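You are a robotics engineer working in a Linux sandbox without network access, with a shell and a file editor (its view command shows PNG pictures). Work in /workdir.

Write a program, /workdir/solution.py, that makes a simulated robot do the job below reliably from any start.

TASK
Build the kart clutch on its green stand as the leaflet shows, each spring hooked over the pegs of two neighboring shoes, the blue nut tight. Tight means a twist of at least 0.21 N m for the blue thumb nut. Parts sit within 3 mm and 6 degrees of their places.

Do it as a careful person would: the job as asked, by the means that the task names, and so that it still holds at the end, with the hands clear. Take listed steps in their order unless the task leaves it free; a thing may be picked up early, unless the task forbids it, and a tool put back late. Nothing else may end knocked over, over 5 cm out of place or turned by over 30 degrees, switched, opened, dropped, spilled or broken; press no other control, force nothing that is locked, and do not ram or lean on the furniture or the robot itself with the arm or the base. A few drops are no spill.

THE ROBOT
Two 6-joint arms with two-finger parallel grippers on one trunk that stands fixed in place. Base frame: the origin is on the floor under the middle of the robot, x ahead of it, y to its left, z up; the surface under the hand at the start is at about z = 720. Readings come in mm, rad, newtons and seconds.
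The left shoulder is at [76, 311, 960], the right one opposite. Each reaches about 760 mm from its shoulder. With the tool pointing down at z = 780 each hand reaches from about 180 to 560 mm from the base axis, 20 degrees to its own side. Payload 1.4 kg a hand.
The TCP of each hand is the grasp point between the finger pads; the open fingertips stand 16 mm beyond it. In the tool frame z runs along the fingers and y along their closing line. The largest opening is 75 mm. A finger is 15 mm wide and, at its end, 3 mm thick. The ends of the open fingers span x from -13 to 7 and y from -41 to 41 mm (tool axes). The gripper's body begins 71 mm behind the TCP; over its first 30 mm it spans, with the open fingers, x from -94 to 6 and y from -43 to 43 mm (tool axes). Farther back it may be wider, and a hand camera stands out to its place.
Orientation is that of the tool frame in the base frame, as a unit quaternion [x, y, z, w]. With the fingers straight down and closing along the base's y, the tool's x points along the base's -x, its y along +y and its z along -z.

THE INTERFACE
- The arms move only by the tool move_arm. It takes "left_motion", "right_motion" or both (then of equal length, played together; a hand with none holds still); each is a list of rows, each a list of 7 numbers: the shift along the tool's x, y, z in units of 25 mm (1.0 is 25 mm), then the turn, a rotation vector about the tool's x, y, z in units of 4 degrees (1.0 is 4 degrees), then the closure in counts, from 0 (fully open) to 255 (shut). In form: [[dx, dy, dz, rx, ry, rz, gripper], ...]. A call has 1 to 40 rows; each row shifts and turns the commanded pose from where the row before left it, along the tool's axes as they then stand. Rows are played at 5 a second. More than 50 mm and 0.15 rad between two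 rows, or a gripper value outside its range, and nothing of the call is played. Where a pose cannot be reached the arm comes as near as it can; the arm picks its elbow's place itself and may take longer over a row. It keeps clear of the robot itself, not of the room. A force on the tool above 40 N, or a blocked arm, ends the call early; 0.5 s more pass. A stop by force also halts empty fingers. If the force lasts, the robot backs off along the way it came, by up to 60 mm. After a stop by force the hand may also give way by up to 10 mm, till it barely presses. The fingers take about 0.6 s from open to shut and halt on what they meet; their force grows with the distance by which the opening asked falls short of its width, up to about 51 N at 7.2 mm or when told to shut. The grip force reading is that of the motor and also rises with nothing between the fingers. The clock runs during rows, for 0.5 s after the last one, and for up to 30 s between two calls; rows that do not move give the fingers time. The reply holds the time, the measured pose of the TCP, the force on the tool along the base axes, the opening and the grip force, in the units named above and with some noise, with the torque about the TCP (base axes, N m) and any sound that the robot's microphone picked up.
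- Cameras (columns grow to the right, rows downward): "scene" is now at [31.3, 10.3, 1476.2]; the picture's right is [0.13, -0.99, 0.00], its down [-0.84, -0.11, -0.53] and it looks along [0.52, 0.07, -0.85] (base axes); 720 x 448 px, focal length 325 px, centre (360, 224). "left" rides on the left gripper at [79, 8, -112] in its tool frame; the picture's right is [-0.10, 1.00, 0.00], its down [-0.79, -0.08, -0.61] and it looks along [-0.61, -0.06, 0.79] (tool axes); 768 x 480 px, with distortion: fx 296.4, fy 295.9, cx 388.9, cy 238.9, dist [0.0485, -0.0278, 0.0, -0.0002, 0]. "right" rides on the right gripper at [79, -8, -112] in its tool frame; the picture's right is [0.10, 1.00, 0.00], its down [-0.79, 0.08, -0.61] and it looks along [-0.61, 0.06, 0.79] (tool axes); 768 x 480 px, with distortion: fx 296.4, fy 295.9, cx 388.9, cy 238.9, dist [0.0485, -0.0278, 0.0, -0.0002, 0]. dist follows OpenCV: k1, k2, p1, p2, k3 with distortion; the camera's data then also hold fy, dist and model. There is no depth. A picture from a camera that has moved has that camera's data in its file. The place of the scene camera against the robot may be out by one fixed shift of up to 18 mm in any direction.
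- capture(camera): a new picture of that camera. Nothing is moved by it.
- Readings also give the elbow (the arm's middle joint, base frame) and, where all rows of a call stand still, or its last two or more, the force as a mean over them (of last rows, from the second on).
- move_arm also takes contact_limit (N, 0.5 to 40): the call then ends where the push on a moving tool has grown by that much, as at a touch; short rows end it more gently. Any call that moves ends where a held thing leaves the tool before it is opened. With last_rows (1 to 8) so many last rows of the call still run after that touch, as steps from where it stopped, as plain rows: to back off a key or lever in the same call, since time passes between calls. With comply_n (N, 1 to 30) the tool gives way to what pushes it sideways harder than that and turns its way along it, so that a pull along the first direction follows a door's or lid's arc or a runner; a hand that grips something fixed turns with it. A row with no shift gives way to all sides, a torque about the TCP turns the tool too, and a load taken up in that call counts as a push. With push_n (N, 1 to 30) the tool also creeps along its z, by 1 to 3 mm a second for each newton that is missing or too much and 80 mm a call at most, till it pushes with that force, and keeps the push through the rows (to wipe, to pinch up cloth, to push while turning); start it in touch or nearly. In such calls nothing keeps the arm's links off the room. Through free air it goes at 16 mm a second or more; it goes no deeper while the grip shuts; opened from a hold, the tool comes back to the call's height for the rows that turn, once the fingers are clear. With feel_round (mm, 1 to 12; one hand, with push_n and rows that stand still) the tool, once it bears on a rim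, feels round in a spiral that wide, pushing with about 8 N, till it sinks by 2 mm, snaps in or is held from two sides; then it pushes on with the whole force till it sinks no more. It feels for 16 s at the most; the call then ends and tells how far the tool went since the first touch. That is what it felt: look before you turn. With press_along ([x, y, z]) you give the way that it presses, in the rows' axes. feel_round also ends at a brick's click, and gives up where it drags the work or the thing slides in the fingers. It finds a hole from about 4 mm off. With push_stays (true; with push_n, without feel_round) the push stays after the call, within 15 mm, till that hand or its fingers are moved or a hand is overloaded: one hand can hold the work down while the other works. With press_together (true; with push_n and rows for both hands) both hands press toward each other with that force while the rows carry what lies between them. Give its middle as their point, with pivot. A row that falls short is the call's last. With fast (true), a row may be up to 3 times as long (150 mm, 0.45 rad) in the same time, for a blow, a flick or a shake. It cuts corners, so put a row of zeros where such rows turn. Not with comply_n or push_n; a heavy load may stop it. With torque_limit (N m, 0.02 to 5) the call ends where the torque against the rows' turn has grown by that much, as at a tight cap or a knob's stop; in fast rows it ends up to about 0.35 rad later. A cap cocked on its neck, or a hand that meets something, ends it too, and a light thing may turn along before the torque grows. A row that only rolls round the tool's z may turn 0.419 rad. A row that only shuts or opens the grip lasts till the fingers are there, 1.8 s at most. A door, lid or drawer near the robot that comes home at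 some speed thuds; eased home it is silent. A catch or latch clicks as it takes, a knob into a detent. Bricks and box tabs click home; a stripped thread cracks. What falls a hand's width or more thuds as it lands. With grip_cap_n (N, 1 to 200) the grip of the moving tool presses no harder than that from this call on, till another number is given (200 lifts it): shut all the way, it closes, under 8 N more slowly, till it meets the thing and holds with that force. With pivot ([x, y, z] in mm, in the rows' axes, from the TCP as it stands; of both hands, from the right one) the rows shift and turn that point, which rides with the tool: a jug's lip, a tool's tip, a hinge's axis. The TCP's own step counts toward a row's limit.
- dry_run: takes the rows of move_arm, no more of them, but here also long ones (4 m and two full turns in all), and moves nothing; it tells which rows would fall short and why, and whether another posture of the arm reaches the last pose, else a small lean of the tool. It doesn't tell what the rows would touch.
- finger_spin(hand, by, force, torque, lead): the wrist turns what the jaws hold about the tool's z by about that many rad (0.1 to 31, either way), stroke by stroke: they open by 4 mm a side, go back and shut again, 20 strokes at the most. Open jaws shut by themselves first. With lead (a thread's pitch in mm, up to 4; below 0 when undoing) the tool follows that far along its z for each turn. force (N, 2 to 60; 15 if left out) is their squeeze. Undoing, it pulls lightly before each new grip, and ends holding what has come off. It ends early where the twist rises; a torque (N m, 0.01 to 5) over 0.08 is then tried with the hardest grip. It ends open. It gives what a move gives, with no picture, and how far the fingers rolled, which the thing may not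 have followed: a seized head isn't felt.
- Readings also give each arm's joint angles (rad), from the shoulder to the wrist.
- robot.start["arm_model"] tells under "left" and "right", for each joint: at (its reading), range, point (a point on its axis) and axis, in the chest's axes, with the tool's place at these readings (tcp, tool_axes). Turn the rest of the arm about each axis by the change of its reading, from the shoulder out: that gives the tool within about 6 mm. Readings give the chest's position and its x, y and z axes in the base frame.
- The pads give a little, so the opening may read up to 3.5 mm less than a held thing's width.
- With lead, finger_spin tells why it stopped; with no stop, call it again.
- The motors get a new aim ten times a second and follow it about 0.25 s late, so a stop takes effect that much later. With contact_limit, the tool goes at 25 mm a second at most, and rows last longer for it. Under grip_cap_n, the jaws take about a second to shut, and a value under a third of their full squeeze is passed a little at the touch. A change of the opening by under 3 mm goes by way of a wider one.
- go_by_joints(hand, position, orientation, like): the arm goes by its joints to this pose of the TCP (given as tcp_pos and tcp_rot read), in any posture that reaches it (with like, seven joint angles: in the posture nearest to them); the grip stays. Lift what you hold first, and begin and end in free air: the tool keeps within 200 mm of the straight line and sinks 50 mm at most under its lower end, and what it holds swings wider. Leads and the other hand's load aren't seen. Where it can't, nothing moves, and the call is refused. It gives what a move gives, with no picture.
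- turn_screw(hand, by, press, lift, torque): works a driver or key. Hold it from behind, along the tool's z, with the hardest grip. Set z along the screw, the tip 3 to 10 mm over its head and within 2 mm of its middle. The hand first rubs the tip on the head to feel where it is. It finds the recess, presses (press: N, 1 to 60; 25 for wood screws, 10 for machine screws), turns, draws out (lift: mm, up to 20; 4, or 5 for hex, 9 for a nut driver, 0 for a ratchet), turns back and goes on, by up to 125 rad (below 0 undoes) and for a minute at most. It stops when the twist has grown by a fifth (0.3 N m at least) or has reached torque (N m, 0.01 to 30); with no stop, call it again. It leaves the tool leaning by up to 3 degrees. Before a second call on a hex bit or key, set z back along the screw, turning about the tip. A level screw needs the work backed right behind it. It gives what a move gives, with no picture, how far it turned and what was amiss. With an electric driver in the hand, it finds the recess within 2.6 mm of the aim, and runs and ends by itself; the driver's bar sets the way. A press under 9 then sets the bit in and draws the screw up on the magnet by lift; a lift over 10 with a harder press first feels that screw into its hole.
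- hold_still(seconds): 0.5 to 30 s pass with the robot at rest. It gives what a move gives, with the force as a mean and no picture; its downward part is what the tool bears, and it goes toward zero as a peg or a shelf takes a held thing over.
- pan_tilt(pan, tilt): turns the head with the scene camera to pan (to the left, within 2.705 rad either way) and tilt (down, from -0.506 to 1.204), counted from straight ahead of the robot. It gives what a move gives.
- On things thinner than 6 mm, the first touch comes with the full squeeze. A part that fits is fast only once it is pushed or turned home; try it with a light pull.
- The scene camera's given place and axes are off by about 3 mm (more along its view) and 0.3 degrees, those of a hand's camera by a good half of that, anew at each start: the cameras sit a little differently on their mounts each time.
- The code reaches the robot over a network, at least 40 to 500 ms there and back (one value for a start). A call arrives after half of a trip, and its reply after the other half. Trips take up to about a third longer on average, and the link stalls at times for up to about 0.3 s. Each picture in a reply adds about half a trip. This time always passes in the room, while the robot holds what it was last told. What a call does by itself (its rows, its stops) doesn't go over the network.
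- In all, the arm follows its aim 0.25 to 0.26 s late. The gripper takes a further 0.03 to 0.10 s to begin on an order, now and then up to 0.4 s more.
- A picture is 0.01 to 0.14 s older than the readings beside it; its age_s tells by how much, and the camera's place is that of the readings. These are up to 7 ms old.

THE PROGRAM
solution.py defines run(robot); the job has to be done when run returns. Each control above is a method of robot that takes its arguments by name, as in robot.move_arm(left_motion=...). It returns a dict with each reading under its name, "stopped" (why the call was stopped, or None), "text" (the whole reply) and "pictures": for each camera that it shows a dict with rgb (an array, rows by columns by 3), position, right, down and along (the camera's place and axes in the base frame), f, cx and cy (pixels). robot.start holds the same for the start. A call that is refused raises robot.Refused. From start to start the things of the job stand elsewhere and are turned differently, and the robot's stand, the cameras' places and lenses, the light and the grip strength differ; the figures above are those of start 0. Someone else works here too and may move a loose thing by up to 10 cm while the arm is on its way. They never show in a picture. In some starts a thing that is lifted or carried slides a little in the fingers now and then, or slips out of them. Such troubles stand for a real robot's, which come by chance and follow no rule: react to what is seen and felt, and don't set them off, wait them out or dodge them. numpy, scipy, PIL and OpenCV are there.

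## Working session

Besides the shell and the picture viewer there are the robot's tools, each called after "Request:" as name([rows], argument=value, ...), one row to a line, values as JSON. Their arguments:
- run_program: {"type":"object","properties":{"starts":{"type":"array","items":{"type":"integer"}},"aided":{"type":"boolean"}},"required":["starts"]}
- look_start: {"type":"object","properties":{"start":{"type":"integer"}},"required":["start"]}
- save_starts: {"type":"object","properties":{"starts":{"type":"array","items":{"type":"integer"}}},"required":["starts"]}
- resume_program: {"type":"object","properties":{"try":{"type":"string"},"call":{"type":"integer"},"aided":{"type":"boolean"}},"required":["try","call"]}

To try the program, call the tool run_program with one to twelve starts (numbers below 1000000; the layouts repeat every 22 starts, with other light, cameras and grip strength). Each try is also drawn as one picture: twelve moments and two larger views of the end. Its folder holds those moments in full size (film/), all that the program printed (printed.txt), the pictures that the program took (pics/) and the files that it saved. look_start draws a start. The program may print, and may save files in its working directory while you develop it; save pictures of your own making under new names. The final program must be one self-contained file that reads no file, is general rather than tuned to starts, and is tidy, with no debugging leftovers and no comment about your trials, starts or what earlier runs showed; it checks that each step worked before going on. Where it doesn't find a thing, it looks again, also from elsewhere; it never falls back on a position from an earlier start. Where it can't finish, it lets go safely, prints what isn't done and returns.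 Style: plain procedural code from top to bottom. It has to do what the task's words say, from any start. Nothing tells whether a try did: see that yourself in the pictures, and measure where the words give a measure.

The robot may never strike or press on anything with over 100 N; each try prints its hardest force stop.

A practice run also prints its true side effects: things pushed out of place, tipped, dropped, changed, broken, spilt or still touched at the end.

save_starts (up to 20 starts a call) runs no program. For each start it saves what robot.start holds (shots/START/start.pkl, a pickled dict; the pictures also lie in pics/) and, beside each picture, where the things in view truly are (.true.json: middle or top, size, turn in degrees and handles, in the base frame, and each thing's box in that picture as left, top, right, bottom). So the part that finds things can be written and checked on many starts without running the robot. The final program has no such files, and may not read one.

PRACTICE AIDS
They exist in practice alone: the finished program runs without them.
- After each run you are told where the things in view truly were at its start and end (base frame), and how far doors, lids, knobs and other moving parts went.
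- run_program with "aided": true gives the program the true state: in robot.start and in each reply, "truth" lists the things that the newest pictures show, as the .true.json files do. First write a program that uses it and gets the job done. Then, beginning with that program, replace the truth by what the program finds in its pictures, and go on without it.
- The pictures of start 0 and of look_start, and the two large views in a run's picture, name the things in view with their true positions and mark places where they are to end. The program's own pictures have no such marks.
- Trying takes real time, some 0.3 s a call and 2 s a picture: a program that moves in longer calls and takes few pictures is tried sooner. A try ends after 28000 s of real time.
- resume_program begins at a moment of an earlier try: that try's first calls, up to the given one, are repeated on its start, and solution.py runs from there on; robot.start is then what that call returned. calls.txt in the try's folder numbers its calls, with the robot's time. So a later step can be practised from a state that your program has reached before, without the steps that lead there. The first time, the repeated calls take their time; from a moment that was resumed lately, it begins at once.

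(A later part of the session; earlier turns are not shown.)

```bash
cd /workdir && ls && wc -l src/*.py && cat mk.sh && cat src/fix.py
```

```text
__pycache__
ba0.py
ba1.py
ba2.py
ba3.py
ba4.py
crop.py
dev.py
dims.py
dims2.py
ed1.py
ed2.py
ed3.py
ed4.py
ed5.py
fake.py
g
kin0.py
lg.py
meas.py
mk.sh
names.py
pics
plot.py
runs
shots
solution.py
src
src_016
src_018
start0
sub.py
t1.py
t10.py
t11.py
t12.py
t13.py
t14.py
t15.py
t16.py
t17.py
t18.py
t19.py
t2.py
t20.py
t21.py
t22.py
t3.py
t30.py
t31.py
t32.py
t33.py
t34.py
t35.py
t36.py
t37.py
t38.py
t39.py
t4.py
t40.py
t41.py
t42.py
t43.py
t44.py
t45.py
t46.py
t47.py
t48.py
t49.py
t5.py
t50.py
t51.py
t52.py
t53.py
t54.py
t55.py
t56.py
t57.py
t58.py
t59.py
t6.py
t60.py
t61.py
t62.py
t63.py
t64.py
t65.py
t66.py
t7.py
t70.py
t71.py
t72.py
t73.py
t74.py
t75.py
t76.py
t8.py
t9.py
tiles.pkl
tl.py
v
   218 src/act.py
   204 src/cal.py
    84 src/dbg.py
    22 src/e1.py
    20 src/e2.py
    14 src/e3.py
    30 src/e4.py
    21 src/e5.py
    59 src/e6.py
    18 src/e7.py
     8 src/e8.py
    88 src/find.py
   241 src/fix.py
    32 src/hand.py
   133 src/job.py
   125 src/kin.py
   133 src/know.py
   232 src/mot.py
    81 src/nut.py
   229 src/plan.py
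   180 src/see.py
    94 src/shape.py
    40 src/x1.py
    32 src/x2.py
    45 src/x3.py
    57 src/x4.py
    33 src/x_common.py
  2473 total
#!/usr/bin/env python3
# mk.sh [final] [stop=kind] [resume=run:call] [extra=file]
import sys,pickle,py_compile
opt=dict((a.split('=')+[''])[:2] for a in sys.argv[1:])
parts=[open(f'/workdir/src/{n}.py').read().strip('\n') for n in 'kin cal shape hand see find mot know plan act fix nut job'.split() if __import__('os').path.exists(f'/workdir/src/{n}.py')]
if 'extra' in opt: parts.append(open(f"/workdir/src/{opt['extra']}.py").read())
s='\n\n\n'.join(parts)+'\n'
if 'final' in opt:
    out=[]
    for l in s.split('\n'):
        if l.endswith('#D'): continue
        out.append(l[4:-len('  #U')] if l.endswith('  #U') else l)
    s='\n'.join(out)
else:
    s+='\n\n'+open('/workdir/src/dbg.py').read()+f"STOP_AT={opt.get('stop')!r}\n"
    if 'resume' in opt:
        r,c=opt['resume'].split(':');cks=pickle.load(open(f'/workdir/runs/{r}/dev.pkl','rb'))[0]
        s+='RESUME=%r\n'%[k for k in cks if pickle.loads(k)[0]==int(c)]
open('/workdir/solution.py','w').write(s);py_compile.compile('/workdir/solution.py',doraise=True)
SPOTS = np.stack(np.meshgrid(*[np.linspace(-6, 6, 41)] * 2, indexing="ij"), -1)


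def mounted(*kinds):
    return [part for part in W.built if part.kind in kinds]


def askew(part):
    """How far a mounted part is shifted sideways and turned from its place on the stand."""
    off = inv(W.built[0].T @ STEP[part.kind].places[part.place]) @ part.T
    return off[1, 3], heading(off[:, 0])


def crookedness(shoe):
    shift, angle = askew(shoe)
    return max(abs(shift) / 3, abs(angle) / math.radians(6))


def adjust(shot, group, sigma, play, others, turns=(0,)):
    """Fits mounted parts, as one, within the play (shift, turn) that the first of them has on its seat."""
    first = group[0]
    fits = [fit(shot, group, first.T, [sigma[0], sigma[0], 1e-3, 1e-5, 1e-5, sigma[1]], without(others, *group), 2.0, first.T @ turn(a) @ inv(first.T)) for a in turns]
    move, agree = max(fits, key=lambda result: result[1])
    if agree > 0.3:
        seat = seat_pose(STEP[first.kind], first.place)
        off = inv(seat) @ move @ first.T
        move = seat @ turn(np.clip(heading(off[:, 0]), -play[1], play[1]), np.r_[np.clip(off[:2, 3], -play[0], play[0]), 0]) @ inv(first.T)
        for part in group:
            part.T = move @ part.T


def measure_stand(shot):
    """Fits the stand with all that is on it to a picture, then the plate and the shoes as long as they can be seen."""
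    snap("stand", shot)  #D
    stand = W.built[0]
    others = [carried(hand) for hand in SIDE if W.arm[hand].held] + without(neighbours(stand, 120), *W.built)
    frame = turn(heading(stand.T[:, 0]), np.r_[apply(stand.T, [0, 0, 60])[:2], TABLE + 60])
    level = shifted(frame, -60 * UP) @ inv(stand.T)
    move, agree = fit(shot, [thing(part.kind, level @ part.T) for part in W.built], frame, [3, 3, 0.2, 0.002, 0.002, 0.01], others, 4.0)
    if agree > 0.25:
        for part in W.built:
            part.T = move @ level @ part.T
    if mounted("plate") and not mounted("guard"):
        turns = np.radians([0, -2, 2, -4, 4, -6, 6][:3 if mounted("shoe") else 7])
        adjust(shot, mounted("plate", "shoe", "weight", "spring"), (1e-3, 0.03), (0, 0.15), others + W.built, turns)
        for shoe in mounted("shoe"):
            adjust(shot, [shoe] + [part for part in mounted("weight") if part.place == shoe.place], (0.6, 0.03), (0.9, 0.09), others + W.built)
        for part in mounted("weight", "spring"):
            part.T = seat_pose(STEP[part.kind], part.place)
    change = inv(frame) @ move @ frame  #D
    say("  stand", "%.2f" % agree, stand.T[:3, 3], change[:3, 3], np.degrees(rotvec(change[:3, :3])), "yaws", np.degrees([askew(p)[1] for p in mounted("plate", "shoe")]).round(1), np.array([askew(p)[0] for p in mounted("shoe")]).round(1))  #D
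    show(shot, W.built, others, "stand %.2f" % agree, 640)  #D


def goal(plan, rise, aside=(0, 0), spin=0.0):
    """The tool's pose that has the held part so far above its seat."""
    return shifted(seat_pose(plan.step, plan.place) @ turn(plan.turn + spin), np.r_[aside, rise]) @ W.arm[plan.hand].grasp


def offset(plan):
    return carried(plan.hand).T[:3, 3] - seat_pose(plan.step, plan.place)[:3, 3]


def look(plan):
    """Measures the seat and the held part. Tells whether the part has slid."""
    shot = shoot(plan.hand)
    measure_stand(shot)
    return measure_held(plan.hand, shot)


def approach(plan):
    """Brings the held part to just above where it has to go on."""
    travel(plan.hand, goal(plan, plan.step.depth + 6))
    for rise in (17, 6):
        move(plan.hand, goal(plan, plan.step.depth + rise), 8)
        look(plan)


def likeliest(plan, misses):
    """The shift at which the held part most likely goes on, given the places where it has borne on a rim.
    A picture tells least along the line of sight, and the height of these touches tells how far it was out that way."""
    ray = carried(plan.hand).T[:3, 3] - apply(tool(plan.hand), W.mount[plan.hand][:3, 3])
    slant = ray[:2] / -ray[2]
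    high = np.percentile([miss[2] for miss in misses], 25) - plan.step.depth if misses else 0.0
    away = SPOTS + 0.5 * np.clip(high, -4, 4) * slant
    spread = 0.85 ** 2 * np.eye(2) + 1.2 ** 2 * np.outer(slant, slant)
    belief = (1 + np.einsum("ijk,kl,ijl->ij", away, np.linalg.inv(spread), away) / 4) ** -3
    for miss in misses:
        belief *= 1 - 0.75 * np.exp(-((SPOTS - miss[:2]) ** 2).sum(-1) / 1.1)
    return SPOTS.reshape(-1, 2)[cv2.GaussianBlur(belief, (0, 0), 3).argmax()]


def engage(plan):
    """Lowers the held part until it goes on; where it bears on a rim, lifts it and tries elsewhere."""
    hand, depth, misses = plan.hand, plan.step.depth, []
    for k in range(30):
        aside = likeliest(plan, misses)
        if k:
            move(hand, goal(plan, depth + 13, aside), 8, free=False)
            move(hand, goal(plan, depth + 5, aside), 3)
        if k % 3 == 2 and look(plan):
            misses = []
        before = offset(plan)
        move(hand, goal(plan, max(depth - 11, -plan.step.press), aside), 3, free=False)
        after = offset(plan)
        say("  peck", aside, before - depth * UP, after - depth * UP)  #D
        if after[2] < max(depth - 5.5, 1.3):
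            return True
        misses.append(after if np.linalg.norm(after[:2] - before[:2]) < 3.5 else np.r_[before[:2], after[2]])
    return False


def slide(plan):
    """Slides the held part down to its seat, rocking it where it sticks."""
    for _ in range(4):
        if offset(plan)[2] > plan.drop + 1.3:
            move(plan.hand, goal(plan, plan.drop or -plan.step.press), 6, free=False)
        here = offset(plan)[2]
        say("  slid", offset(plan), plan.drop)  #D
        if here < plan.drop + 2.5:
            return True
        drive(plan.hand, [angles(plan.hand, goal(plan, here - 8, 4 * np.array([math.cos(a), math.sin(a)]))) for a in np.arange(14) * 0.9], free=False)
        say("  wiggled", offset(plan))  #D
    return offset(plan)[2] < min(plan.drop + 6, plan.step.depth - 5)


def draw(hand, place):
    """Draws the gripped part round the shaft to a place, with all that it drags along. Returns how far from there it ends."""
    arm, beyond = W.arm[hand], 0.0
    way = unit(np.cross(UP, place[:3, 3] - W.built[0].T[:3, 3]))
    for _ in range(7):
        move(hand, shifted(place, beyond * way - UP) @ arm.grasp, 2, free=False)
        off = (tool(hand) @ inv(arm.grasp) - place)[:3, 3] @ way
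        say("  drawn %.1f %.1f" % (beyond, off), (tool(hand) @ inv(arm.grasp) - place)[:3, 3])  #D
        if abs(off) < 0.7:
            break
        beyond = np.clip((beyond if beyond * off < 0 else 0) - 1.2 * off, -12, 12)
    return off


def release(plan, rise=0.0):
    """Lets go of the held part at its seat and lifts the hand off it."""
    part = let_go(plan.hand, W.arm[plan.hand].hold.width + plan.step.gape)
    part.T, part.place = shifted(seat_pose(plan.step, plan.place) @ turn(plan.turn), rise * UP), plan.place
    W.built.append(part)
    move(plan.hand, shifted(tool(plan.hand), 25 * UP), 10, free=False)
    return part


def stands_in_pocket(shot, T):
    """Whether a picture has brass where a seated weight sticks out of its shoe, and none close around that."""
    inside, around = brass_about(shot, T, 16, 1.6)
    say("  pocket %.2f %.2f" % (np.median(inside), np.percentile(around, 92) / np.median(inside)))  #D
    return np.median(inside) > 0.2 and np.percentile(around, 92) < 0.7 * np.median(inside)


def seated(hand, part):
    """Looks, from other sides too if need be, whether a part sits on its seat. Returns that, and where else it was seen."""
    elsewhere, this = None, STEP[part.kind]
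    for shot in itertools.chain([shoot(hand)], itertools.islice(inspect(middle(part), 170), 2)):
        measure_stand(shot)
        snap("seated", shot, hand)  #D
        frame, others = pose(None, middle(part)), without(W.built, part)
        T, agree = best_fit(shot, part, frame, [1, 1, 1.5, 0.04, 0.04, 0.03], others, [(0, 0, 0)])
        off = np.linalg.norm(middle(thing(part.kind, T)) - middle(part))
        say("  seated %.2f" % agree, middle(thing(part.kind, T)) - middle(part), "tilt %.1f" % math.degrees(math.acos(T[2, 2])))  #D
        show(shot, [thing(part.kind, T)], others, "seated %s %.2f" % (part.kind, agree))  #D
        for rise in np.arange(3.5, this.depth + 4, 3.5) if agree < max(0.6, this.clear) else ():
            raised = thing(part.kind, shifted(part.T, rise * UP))
            P, better = best_fit(shot, raised, shifted(frame, rise * UP), [0.7, 0.7, 2, 0.04, 0.04, 0.03], others, [(0, 0, 0)])
            if better > agree + 0.1:
                T, agree, off = P, better, np.linalg.norm(middle(thing(part.kind, P)) - middle(part))
                say("  raised %.2f" % agree, off)  #D
        if agree > this.clear and off < 2.6 and T[2, 2] > math.cos(0.09) and (part.kind != "weight" or stands_in_pocket(shot, T)):
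            return True, None
        elsewhere = T if agree > this.clear and off > 2.6 and part.kind != "weight" else elsewhere
    return False, elsewhere


def mount(plan):
    """Brings the held part to its seat, lets go of it and checks that it sits there."""
    hand, this = plan.hand, plan.step
    arm = W.arm[hand]
    approach(plan)
    if not (engage(plan) and slide(plan)):
        move(hand, goal(plan, this.depth + 25), 8, free=False)
        arm.mountable = False
        for part in (arm.held, W.built[0]) if this.kind == "plate" else ():
            part.oriented, part.flats[0] = False, part.flats[0] - 0.15
        raise Setback("the %s does not go on" % this.kind)
    if this.kind == "spring":
        draw(hand, W.built[0].T @ this.places[plan.place] @ turn(plan.turn))
    part = release(plan)
    home, elsewhere = seated(hand, part)
    if not home:
        W.built = without(W.built, part)
        if elsewhere is None:
            raise missing(part)
        part.T = turn(heading(elsewhere[:, 0]), elsewhere[:3, 3])
        raise Setback("the %s has not gone home" % this.kind)


def set_straight(plan):
    """Grips a mounted shoe and draws it, and the plate with it, to its place."""
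    hand, shoe = plan.hand, plan.part
    W.tried.append((hand, shoe.T @ plan.G))
    travel(hand, shifted(shoe.T @ plan.G, 30 * UP))
    measure_stand(shoot(hand))
    grip_part(plan)
    place = W.built[0].T @ STEP["shoe"].places[shoe.place]
    try:
        off = draw(hand, place)
        relax(hand)
    finally:
        open_clear(hand, plan.grip.width + 6)
    lug = askew(mounted("plate")[0])[1] * LUG
    drawn = W.built[0].T @ turn((np.clip(lug, off - 1, off + 1) - lug) / LUG) @ inv(W.built[0].T)
    for part in mounted("plate", "shoe"):
        part.T = drawn @ part.T
    shoe.T = place @ turn(0, (0, np.clip(off, -3, 3), 0))
    move(hand, shifted(tool(hand), 25 * UP), 10, free=False)
    measure_stand(shoot(hand))
    W.tried.pop()


def straighten(holds, enough):
    """The plate and the shoes have play: sets them square on the stand."""
    for _ in range(9):
        for shot in itertools.islice(inspect(apply(W.built[0].T, [0, 0, 59]), 190), 1):
            measure_stand(shot)
            measure_stand(shot)
        shoes = sorted([shoe for shoe in mounted("shoe") if crookedness(shoe) > enough], key=crookedness, reverse=True)
        plan = next((plan for plan in (taking(shoe, [], {}, holds=holds) for shoe in shoes) if plan.hand), None)
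        say("straighten", np.array([crookedness(shoe) for shoe in mounted("shoe")]), plan and (plan.part.place, plan.hand, math.degrees(plan.tilt), plan.cost))  #D
        truth_report()  #D
        if not plan:
            break
        set_straight(plan)
    if max(map(crookedness, mounted("shoe"))) > 1:
        print("The shoes could not be set quite square.")
    return True
```

```bash
cd /workdir && cat src/plan.py src/act.py
```

```text
TILTS = np.radians([0, 12, -12, 24, -24, 36, -30, 45, 51, 57])
UPEND = math.radians(50)
AROUND = np.radians(np.arange(0, 360, 15))
ALONG = np.radians([0, 180])
RELAY_COST = 3.0


def hold(at, floor, width, gape, ways=AROUND, touch=True, cost=0.0, final=True):
    """A way to hold a part: where, how high the fingertips are, its width there, and how much wider the fingers come down.
    touch: the fingertips rest on something. final: it can be mounted like this."""
    return SimpleNamespace(at=at, floor=floor, width=width, gape=gape, ways=ways, touch=touch, cost=cost, final=final)


HOLDS = {
    "spacer": [hold((0, 0), 0, 29.6, 12)],
    "plate": [hold((0, 0), 4.8, 27.2, 11)],
    "shoe": [hold((PEG[0], 0), 16, 30.4, 10, ALONG), hold((0, 0), 3, 25.6, 14, ALONG + math.pi / 2, touch=False, final=False),
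             hold(PEG, 16, 2.7, 10, cost=4, final=False), hold(PEG * [1, -1], 16, 2.7, 10, cost=4, final=False)],
    "weight": [hold((0, 0), 14, 8.8, 14, touch=False)],
    "spring": [hold((x, 0), 0, 7.1, 11, ALONG, cost=abs(x) / 10) for x in (0, -4, 4)]
    + [hold((0, 0), floor, 45.5, 10, ALONG + math.pi / 2, touch=not floor, cost=5, final=False) for floor in (-2, 0)],
    "bush": [hold((0, 0), 22, 24.7, 16, touch=False)],
    "guard": [hold((0, 0), 1.3, 32.6, 14)],
    "drum": [hold((0, 0), 37.5, 41, 14, AROUND[::2] + math.pi / 12, touch=False)],
    "washer": [hold((0, 0), -3, 29.4, 12, touch=False), hold((0, 0), 0, 29.4, 12, cost=1)],
    "nut": [hold((0, 0), 5, 31.8, 14, touch=False)],
}
LYING_HOLDS = {name: [hold((side * x, 0), floor, width, 12, [way], touch=not floor, final=False) for side, way in zip((-1, 1), ALONG)]
               for name, x, floor, width in (("weight", 6, 0, 8.8), ("bush", 8, 5, 24.7))}
# After these steps the shoes are set square: how they can be held then, and what share of their tolerance is left uncorrected.
SQUARING = {"weight": ([hold((PEG[0] + x, 0), 16, 30.4, 10, ALONG, cost=x / 4) for x in (2, 4)], 0.5),
            "spring": ([hold((0, 0), 11, 25.6, 7, ALONG + math.pi / 2, touch=False)], 0.7)}


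def stance(part):
    """The level frame in which a thing's holds are given."""
    if upright(part):
        return part.T
    return turn(heading(part.T[:, 2]), middle(part) - part.shape.radius * UP)


def grip_pose(grip, way, tilt):
    R = tool_axes(way, tilt)
    x = np.clip(6.5 * math.tan(tilt), -4, 5)
    return pose(R, np.r_[grip.at, grip.floor + abs(math.sin(tilt)) * (6 - abs(x))] - R @ (TIP + [x, 0, 0]))


def strain(hand, T, spare=1.0):
    """How awkward a pose, and the way up from it, are for an arm. spare: how much of the usual reserve has to be left."""
    cost = 0.0
    for rise in (0, 90):
        q = ik(hand, shifted(T, rise * UP - W.model[hand][6:9]))
        room = margin(None if q is None else q - W.model[hand][:6])
        if room < 0.04 * spare or not rise and T[0, 3] < 400 and (too_near(T, 13) or too_near(fk(hand, q - W.model[hand][:6]), 26)):
            return math.inf
        stretch = 0 if rise else 12 * max(0, 1.2 - q[2]) ** 2
        cost = max(cost, 0.06 / max(room, 0.04) + 0.15 * q[5] ** 2 + 0.1 * q[0] ** 2 + 0.3 * (q[4] - math.pi / 2) ** 2 + stretch)
    return cost


def leaning(kind, tilt):
    """What speaks against mounting a part with the hand leaning: a heavy one swings in the fingers."""
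    return (tilt / 0.6) ** 2 * (1 + 8 * KINDS[kind].mass)


def cloud_near(at, things):
    """Points of the things that a hand working at a place could touch."""
    points = np.vstack([apply(part.T, part.shape.cloud) for part in things] + [np.zeros((0, 3))])
    away = np.linalg.norm(points[:, :2] - at[:2], axis=1)
    return points[(away < 190) & (points[:, 2] > at[2] - 30)]


def crowding(T, opening, cloud, spare=1.0):
    if clearance(shifted(T, 2.5 * UP), opening, cloud) < 2.5 * spare - 1.5:
        return math.inf
    return 3 * max(0, 1 - clearance(shifted(T, 7 * UP), opening, cloud) / 6) ** 2


def mounting(hand, grip, G, seats, spare=1.0):
    """The easiest way to bring a part to one of the seats, held with the tool at G: cost, seat, its turn there, and the drop at the end."""
    best = SimpleNamespace(cost=math.inf)
    for seat in seats:
        for a in seat.step.turns - (heading(G[:, 1]) if len(seat.step.turns) > 2 else 0):
            T = seat.T @ turn(a) @ G
            cost = strain(hand, T, spare)
            for drop in seat.step.drops if cost < best.cost else ():
                total = cost + 0.15 * drop + crowding(shifted(T, drop * UP), grip.width + 4, seat.cloud, spare)
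                if total < best.cost:
                    eye = apply(T, W.mount[hand][:3, 3]) + seat.step.depth * UP
                    total += 6 * max(0, math.acos(unit(eye - seat.T[:3, 3])[2]) - 0.6) * seat.step.aside
                    total += 2 * hidden(at_height(arc(5, seat.T[:2, 3]), seat.T[2, 3] + seat.step.depth + 3), eye, W.built[:1]).mean() * seat.step.aside
                if total < best.cost:
                    best = SimpleNamespace(cost=total, hand=hand, step=seat.step, place=seat.place, turn=a, drop=drop)
    return best


def doubts(hand, part, T):
    """What speaks against taking a thing with the tool at T: it is hard to see from there, or that has failed before."""
    eye = apply(shifted(T, 30 * UP), W.mount[hand][:3, 3])
    covered = hidden(apply(part.T, part.shape.cloud[::8]) + UP, eye, neighbours(part, 60)).mean()
    alike = [other == hand and np.linalg.norm(P[:3, 3] - T[:3, 3]) < 20 and np.trace(P[:3, :3].T @ T[:3, :3]) > 2.85 for other, P in W.tried]
    return 6 * covered ** 2 + 3 * sum(alike)


def taking(part, seats, memo, bound=math.inf, holds=None):
    """The easiest way to take a thing: so that it can be mounted at once, or, with no seats given, just to shift it."""
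    best = SimpleNamespace(cost=bound, hand=None)
    frame = stance(part)
    own = apply(part.T, part.shape.cloud)
    cloud = np.vstack([own, cloud_near(frame[:3, 3], [other for other in W.things if other is not part])])
    for k, grip in enumerate(holds or (HOLDS if upright(part) else LYING_HOLDS)[part.kind]):
        for tilt, hand, way in itertools.product(TILTS, SIDE, grip.ways) if grip.final or not seats else ():
            cost = grip.cost + (leaning(part.kind, tilt) if seats else (tilt / 0.8) ** 2) + 4 * (not upright(part) and tilt < UPEND) + 3 * (part.kind == "weight" and tilt < 0)
            key = (hand, k, tilt, way * (not seats or len(seats[0].step.turns) <= 2))
            if cost + memo.get(key, 0) >= best.cost:
                continue
            G = grip_pose(grip, way, tilt)
            cost += strain(hand, frame @ G)
            if seats and cost < best.cost:
                if key not in memo:
                    memo[key] = mounting(hand, grip, G, seats).cost
                cost += memo[key]
            if cost < best.cost:
                cost += crowding(frame @ G, grip.width + grip.gape, cloud)
            if cost < best.cost:
                cost += doubts(hand, part, frame @ G)
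            if cost < best.cost and clearance(shifted(frame @ G, 2.5 * UP), grip.width + 4, own) > 0.5:
                best = SimpleNamespace(cost=cost, hand=hand, part=part, grip=grip, G=G, tilt=tilt, direct=bool(seats))
    return best


def choose(parts, seats):
    """Which of the parts to take next, and how."""
    memo, best = {}, SimpleNamespace(cost=math.inf, hand=None)
    for part in parts:
        plan = taking(part, seats, memo, best.cost)
        best = plan if plan.hand else best
    for part in parts:
        plan = taking(part, [], {}, best.cost - RELAY_COST - 2 * W.relays)
        if plan.hand:
            plan.cost += RELAY_COST + 2 * W.relays
            best = plan
    return best


def free_places(hand, part):
    """Some clear places on the bench, handy for this arm and for the stand."""
    places = W.bench[:, :2]
    room = np.full(len(places), 200.0)
    for other in W.things:
        edge = apply(other.T, other.shape.cloud[::4])[:, :2]
        room = np.minimum(room, cdist(places, edge).min(1) - 0.3 * other.shape.height)
    chosen = []
    for hands in ([hand], SIDE, [hand], SIDE, [hand], SIDE):
        cost = sum(((np.linalg.norm(places - [60, 300 * SIDE[h]], axis=1) - 390) / 100) ** 2 for h in {hand, *hands})
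        cost += (ramp(room - part.shape.radius, 70, 10) * 2) ** 2 + np.linalg.norm(places - W.built[0].T[:2, 3], axis=1) / 300
        cost[(room < part.shape.radius + 8) | (cdist(places, chosen + [[0, 0]]).min(1) < 50)] = math.inf
        if cost.min() < math.inf:
            chosen.append(places[cost.argmin()])
    return chosen


def relay(hand, seats):
    """Where to set the held part down so that it is easy to mount from there: the tool's pose."""
    arm = W.arm[hand]
    part, memo, best = arm.held, {}, (math.inf, None)
    tilts = [arm.tilt] if arm.standing else [arm.tilt, arm.tilt - math.pi / 2][:1 + (arm.tilt > UPEND)]
    for place, tilt in itertools.product(free_places(hand, part), tilts):
        cloud = cloud_near(np.r_[place, TABLE], W.things)
        options = []
        for azimuth in AROUND[::2]:
            T = pose(tool_axes(azimuth, tilt))
            rested = thing(part.kind, T @ inv(arm.grasp))
            by = np.r_[place - middle(rested)[:2], TABLE - apply(rested.T, part.shape.points)[:, 2].min()]
            T, rested.T = shifted(T, by), shifted(rested.T, by)
            options.append((strain(hand, T) + crowding(shifted(T, max(0, -arm.hold.floor) * UP), arm.hold.width + 10, cloud), azimuth, T, rested))
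        for cost, _, T, rested in sorted(options)[:1 if upright(rested) and not KINDS[part.kind].period else None]:
            if cost < best[0]:
                spare = 20 + 10 * (not upright(rested))
                cost += taking(rested, seats, memo, min(spare, best[0] - cost)).cost if upright(rested) else spare + taking(rested, [], {}, 20).cost
            if cost < best[0] - 1e-6:
                best = (cost, T)
    if best[1] is None:
        raise Setback("there is no place to put the %s" % part.kind)
    return best[1]


def step(name, places, turns, depth, drops=(0,), aside=False, press=6.0, gape=5.0, clear=0.52):
    """One step of the leaflet: the part's places on the stand, the turns in which it fits, how deep it goes on, and how far it may be let fall.
    aside: its seats lie beside the shaft. press: how far below the seat the hand aims. gape: how much the fingers open to let go.
    clear: how well a picture has to agree with the part on its seat."""
    return SimpleNamespace(kind=name, places=places, turns=np.array(turns), depth=depth, drops=drops, aside=aside, press=press, gape=gape, clear=clear)


STEPS = [
    step("spacer", [turn(0, (0, 0, 30))], AROUND, 63.7, (1, 5, 9, 14)),
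    step("plate", [turn(0, (0, 0, 38))], [0], 56),
    step("shoe", [turn(a) @ turn(0, (LUG, 0, 43)) for a in QUARTERS], [0], 12.5, aside=True),
    step("weight", [turn(a) @ turn(0, (LUG + POCKET[0], POCKET[1], 43)) for a in QUARTERS], AROUND, 15, (3, 6, 9), aside=True),
    step("spring", [turn(a + math.pi / 4) @ turn(math.pi / 2, (38.2, 0, 59)) for a in QUARTERS], ALONG, 3.3, aside=True, press=3.5, clear=0.36),
    step("bush", [turn(0, (0, 0, 55))], AROUND, 38.3, clear=0.6),
    step("guard", [turn(0, (0, 0, 68))], AROUND, 26.8),
    step("drum", [turn(0, (0, 0, 45))], AROUND, 16.5, clear=0.42),
    step("washer", [turn(0, (0, 0, 95))], AROUND, 12, (0, 3.5), gape=20, clear=0.61),
    step("nut", [turn(0, (0, 0, 97))], AROUND, 10.5, clear=0.58),
]
STEP = {this.kind: this for this in STEPS}


def seat_pose(this, k):
    """Where the part of a step belongs, by what is known of the parts that carry it."""
    T = W.built[0].T @ this.places[k]
    shoes = {part.place: part.T for part in W.built if part.kind == "shoe"}
    if this.kind == "weight":
        return shoes[k] @ turn(0, (*POCKET, 0))
    if this.kind == "spring":
        a, b = apply(shoes[k], [*PEG, 16]), apply(shoes[(k + 1) % 4], [*PEG * [1, -1], 16])
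        return turn(heading(b - a), (a + b) / 2)
    if this.kind == "shoe":
        return next(part.T for part in W.built if part.kind == "plate") @ inv(STEP["plate"].places[0]) @ this.places[k]
    return T


def open_seats(this):
    taken = [part.place for part in W.built if part.kind == this.kind]
    seats = [SimpleNamespace(step=this, place=k, T=seat_pose(this, k)) for k in range(len(this.places)) if k not in taken]
    for seat in seats:
        seat.cloud = cloud_near(seat.T[:3, 3] + (HOLDS[this.kind][0].floor + 20) * UP, W.things)
    return seats
def carried(hand):
    """The held part where the arm has it now."""
    arm = W.arm[hand]
    arm.held.T = tool(hand) @ inv(arm.grasp)
    return arm.held


def headroom(hand, poses, gap=18.0):
    """How far each pose has to rise for the hand and its load to pass over all things near."""
    arm = W.arm[hand]
    points = np.vstack(gripper_corners(75) + ([apply(inv(arm.grasp), arm.held.shape.tops * [1, 1, 0])] if arm.held else []))
    tops = np.vstack([apply(part.T, part.shape.tops) for part in W.things])
    needs = []
    for T in poses:
        p = apply(T, points)
        near = tops[np.linalg.norm(tops[:, :2] - T[:2, 3], axis=1) < 260]
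        needs.append(np.where(cdist(p[:, :2], near[:, :2]) < 50, near[:, 2], TABLE).max(1, initial=TABLE + 38) + gap - p[:, 2])
    return np.max(needs, 1).clip(0)


def cleared(hand, poses):
    """A row of poses, bent smoothly away from the robot's trunk and up over all things."""
    apart = 22 * np.maximum(0, abs(np.arange(len(poses))[:, None] - np.arange(len(poses))) - 1)
    pushes = np.array([too_near(fk(hand, angles(hand, P)), 36) for P in poses])
    poses = [shifted(P, [push, 0, 0]) for P, push in zip(poses, (pushes - apart).max(1))]
    return [shifted(P, rise * UP) for P, rise in zip(poses, (headroom(hand, poses) - apart).max(1))]


def travel(hand, T):
    """Goes straight up, across over all things, and stops above a pose, as low as is safe. An empty hand opens on the way."""
    arm = W.arm[hand]
    for other in SIDE:
        if other != hand:
            park(other)
    arm.parked = False
    start = tool(hand)
    a, b = cleared(hand, [start]) + cleared(hand, [T])
    poses = cleared(hand, [a] + [true_tool(hand, q) for q in joint_path(hand, angles(hand, a), angles(hand, b), 40)])
    up = line(hand, start, shifted(a, (poses[0] - a)[2, 3] * UP), 30)
    across = [angles(hand, P) for P in poses[1:]] + (line(hand, poses[-1], b, 25) if np.linalg.norm(poses[-1] - b) > 3 else [])
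    if arm.grip and not arm.held:
        drive(hand, up)
        up, arm.grip = [], 0.0
    if not drive(hand, up + across):
        raise Setback("the arm was stopped on its way")


def park(hand):
    if not W.arm[hand].parked:
        travel(hand, true_tool(hand, posture(hand, *PARK)))
        W.arm[hand].parked = True


def view_pose(hand, target, distance, azimuth, tilt):
    R = tool_axes(azimuth, tilt)
    return pose(R, target - R @ apply(W.mount[hand], unit([0, -0.35, 1]) * distance))


def inspect(target, distance):
    """Yields pictures of a place from as steeply above as the arms can get, each from another side."""
    views = []
    for hand, azimuth, tilt in itertools.product(SIDE, AROUND[::2], TILTS[:-2]):
        T = view_pose(hand, target, distance, azimuth, tilt)
        cost = strain(hand, T) + 3 * tilt + 0.5 * W.arm[hand].parked
        if cost < math.inf and not W.arm[hand].held:
            views.append((cost, hand, T, unit(apply(T, W.mount[hand][:3, 3]) - target)))
    while views:
        _, hand, T, way = min(views, key=lambda view: view[0])
        travel(hand, T)
        yield shoot(hand)
        views = [(cost + 3 * (other != hand), other, T, w) for cost, other, T, w in views if w @ way < 0.88]


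def missing(part):
    """Marks a loose thing's place as unknown."""
    part.sure, W.last_seen = any(part is other for other in W.built), middle(part)
    return Setback("the %s is not where it was" % part.kind)


def orient(part):
    """Looks closely at the stand or the plate to see on which side its flat is."""
    for k, shot in enumerate(inspect(apply(part.T, [0, 0, part.shape.prisms[2].high]), 150)):
        if part.kind == "stand":
            measure_stand(shot)
        elif track(shot, part, 6) < FOUND:
            raise missing(part)
        part.flats += flat_side(shot, part)
        say("flat", part.kind, part.flats, math.degrees(heading(part.T[:, 0])))  #D
        if k > 2 or k and np.diff(np.sort(part.flats))[-1] > 0.15:
            break
    side = np.argmax(part.flats)
    part.T, part.flats, part.oriented = part.T @ turn(QUARTERS[side]), np.roll(part.flats, -side), True


def tip_frame(T):
    """The level frame at the fingertips of a tool pose, with y along the fingers' closing line."""
    return turn(heading(T[:, 1]) - math.pi / 2, apply(T, TIP))


def best_fit(shot, part, frame, sigma, others, starts):
    """Fits a thing from several starts, given as a row of shifts in the frame; for a weight, its colour picks the start.
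    Returns the best pose and how well that agrees."""
    starts, spread = np.array(starts, float) @ frame[:3, :3].T, 2.0
    if part.kind == "weight" and len(starts) > 1:
        starts, spread = np.linspace(starts[0], starts[-1], 17) * 1.6, 0.9
        contrasts = [inside.mean() - around.mean() for inside, around in (brass_about(shot, shifted(part.T, start), 0.5, 0) for start in starts)]
        starts = [starts[np.argmax(contrasts)]]
    move, agree = max((fit(shot, [part], frame, sigma, others, spread, pose(None, start)) for start in starts), key=lambda result: result[1])
    return move @ part.T, agree


def measure_held(hand, shot, fresh=False):
    """Fits the held part to a picture. Just gripped, its height is known; later it stays as it was, unless it has plainly slid or swung.
    Tells whether the grasp was changed."""
    arm = W.arm[hand]
    snap("held", shot, hand, fresh)  #D
    part, frame = carried(hand), tip_frame(tool(hand))
    others = neighbours(part, part.shape.radius + 20)
    spin = 0.015 if KINDS[part.kind].period else 1e-3
    if part.kind == "weight":
        shot = altered(shot, free=np.ones_like(shot.free))
    if fresh:
        least = 0.3
        T, agree = best_fit(shot, part, frame, [1.5, 0.5, 0.2, 0.003, 0.003, spin], others, [(x, 0, 0) for x in (-2.5, 0, 2.5)])
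        arm.agree = agree if agree > least else 1.0
    else:
        still = fit(shot, [part], frame, [0.15, 0.15, 0.1, 1e-3, 1e-3, 1e-3], others, 1.0)[1]
        least = max(0.4, still + (0.08 if still < arm.agree - 0.08 else 0.2))
        T, agree = best_fit(shot, part, frame, [0.5, 0.3, 3, 0.005, 0.03, spin], others, [(0, 0, z) for z in (-5, -2.5, 0, 2.5)])
    change = inv(frame) @ T @ inv(part.T) @ frame  #D
    say("  held", "%.2f" % agree, change[:3, 3], np.degrees(rotvec(change[:3, :3])), "least %.2f" % least, "FRESH" if fresh else "SLID" if agree > least else "")  #D
    show(shot, [thing(part.kind, T if agree > least else part.T)], others, "held %.2f %.2f" % (agree, least))  #D
    if agree > least:
        arm.grasp = inv(T) @ tool(hand)
    return agree > least


def reach_down(plan):
    """Brings the open fingers down around a part, correcting for where the soft arm comes to rest. Returns the tool's pose on the part."""
    hand, part, grip = plan.hand, plan.part, plan.grip
    aim = np.zeros(3)
    for _ in range(4):
        move(hand, shifted(stance(part) @ plan.G, aim + 16 * UP), 10, free=not aim.any())
        shot = shoot(hand)
        if any(part is other for other in W.built):
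            measure_stand(shot)
        elif 0 < track(shot, part, 0) < FOUND:
            raise missing(part)
        T = stance(part) @ plan.G
        move(hand, shifted(T, aim - 4 * grip.touch * UP), 5, free=not grip.touch and not aim.any())
        frame = tip_frame(T)
        x, y, z = apply(inv(frame) @ tool(hand), TIP)
        say("  down", np.array([x, y, z]))  #D
        if abs(x) < 3 and abs(y) < grip.gape / 2 - 1.5 and (z < 1.5 if grip.touch else abs(z) < 2.2):
            break
        aim -= 0.6 * frame[:3, :3] @ np.clip([x, y, max(z, 0) if grip.touch else z], -4, 4) + 1e-6
    return T


def grip_part(plan):
    """Shuts the fingers on a part and works out how it sits between them."""
    hand, part, grip = plan.hand, plan.part, plan.grip
    arm = W.arm[hand]
    set_grip(hand, grip.width + grip.gape)
    T = reach_down(plan)
    set_grip(hand, 0)
    x, y, z = apply(inv(tip_frame(T)) @ tool(hand), TIP)
    say("  grip", arm.opening, grip.width, W.reply[hand + "_grasp_force"], np.array([x, y, z]))  #D
    if not gripping(hand, grip.width):
        set_grip(hand, grip.width + grip.gape)
        raise missing(part)
    if not upright(part) and part.T[:3, 2] @ T[:3, 2] > 0:
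        part.T = part.T @ pose(rot([math.pi, 0, 0]), [0, 0, part.shape.height])
    arm.grasp = inv(part.T) @ shifted(T, tip_frame(T)[:3, :3] @ [x, 0, 0 if grip.touch and z < 1.5 else z])


def pick(plan):
    """Takes a loose part."""
    hand, part = plan.hand, plan.part
    arm = W.arm[hand]
    W.tried.append((hand, stance(part) @ plan.G))
    travel(hand, shifted(stance(part) @ plan.G, 30 * UP))
    shot = shoot(hand)
    if track(shot, part, 8) < FOUND:
        raise missing(part)
    for other in without(neighbours(part, 60), *W.built):
        track(shot, other, 0)
    grip_part(plan)
    arm.held, arm.hold, arm.tilt, arm.standing, arm.direct, arm.mountable = part, plan.grip, plan.tilt, upright(part), plan.direct, plan.grip.final
    W.things = without(W.things, part)
    measure_held(hand, shoot(hand), fresh=True)
    arm.load = 9.81 * KINDS[part.kind].mass
    move(hand, shifted(tool(hand), 25 * UP), 10)
    W.tried.pop()


def let_go(hand, opening):
    arm = W.arm[hand]
    arm.load = 0.0
    relax(hand)
    part, arm.held = carried(hand), None
    W.things.append(part)
    open_clear(hand, opening)
    return part


def set_down(hand, T):
    """Puts the held part on the bench."""
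    arm = W.arm[hand]
    T = shifted(T, max(0, -arm.hold.floor) * UP)
    travel(hand, T)
    move(hand, shifted(T, 6 * UP))
    move(hand, shifted(T, -4 * UP), 5, free=False)
    say("  set down", apply(tool(hand), TIP) - apply(T, TIP))  #D
    part = let_go(hand, arm.hold.width + 12)
    if upright(part):
        part.T = turn(heading(part.T[:, 0]), np.r_[part.T[:2, 3], TABLE])
    move(hand, shifted(tool(hand), 25 * UP), 10)
```

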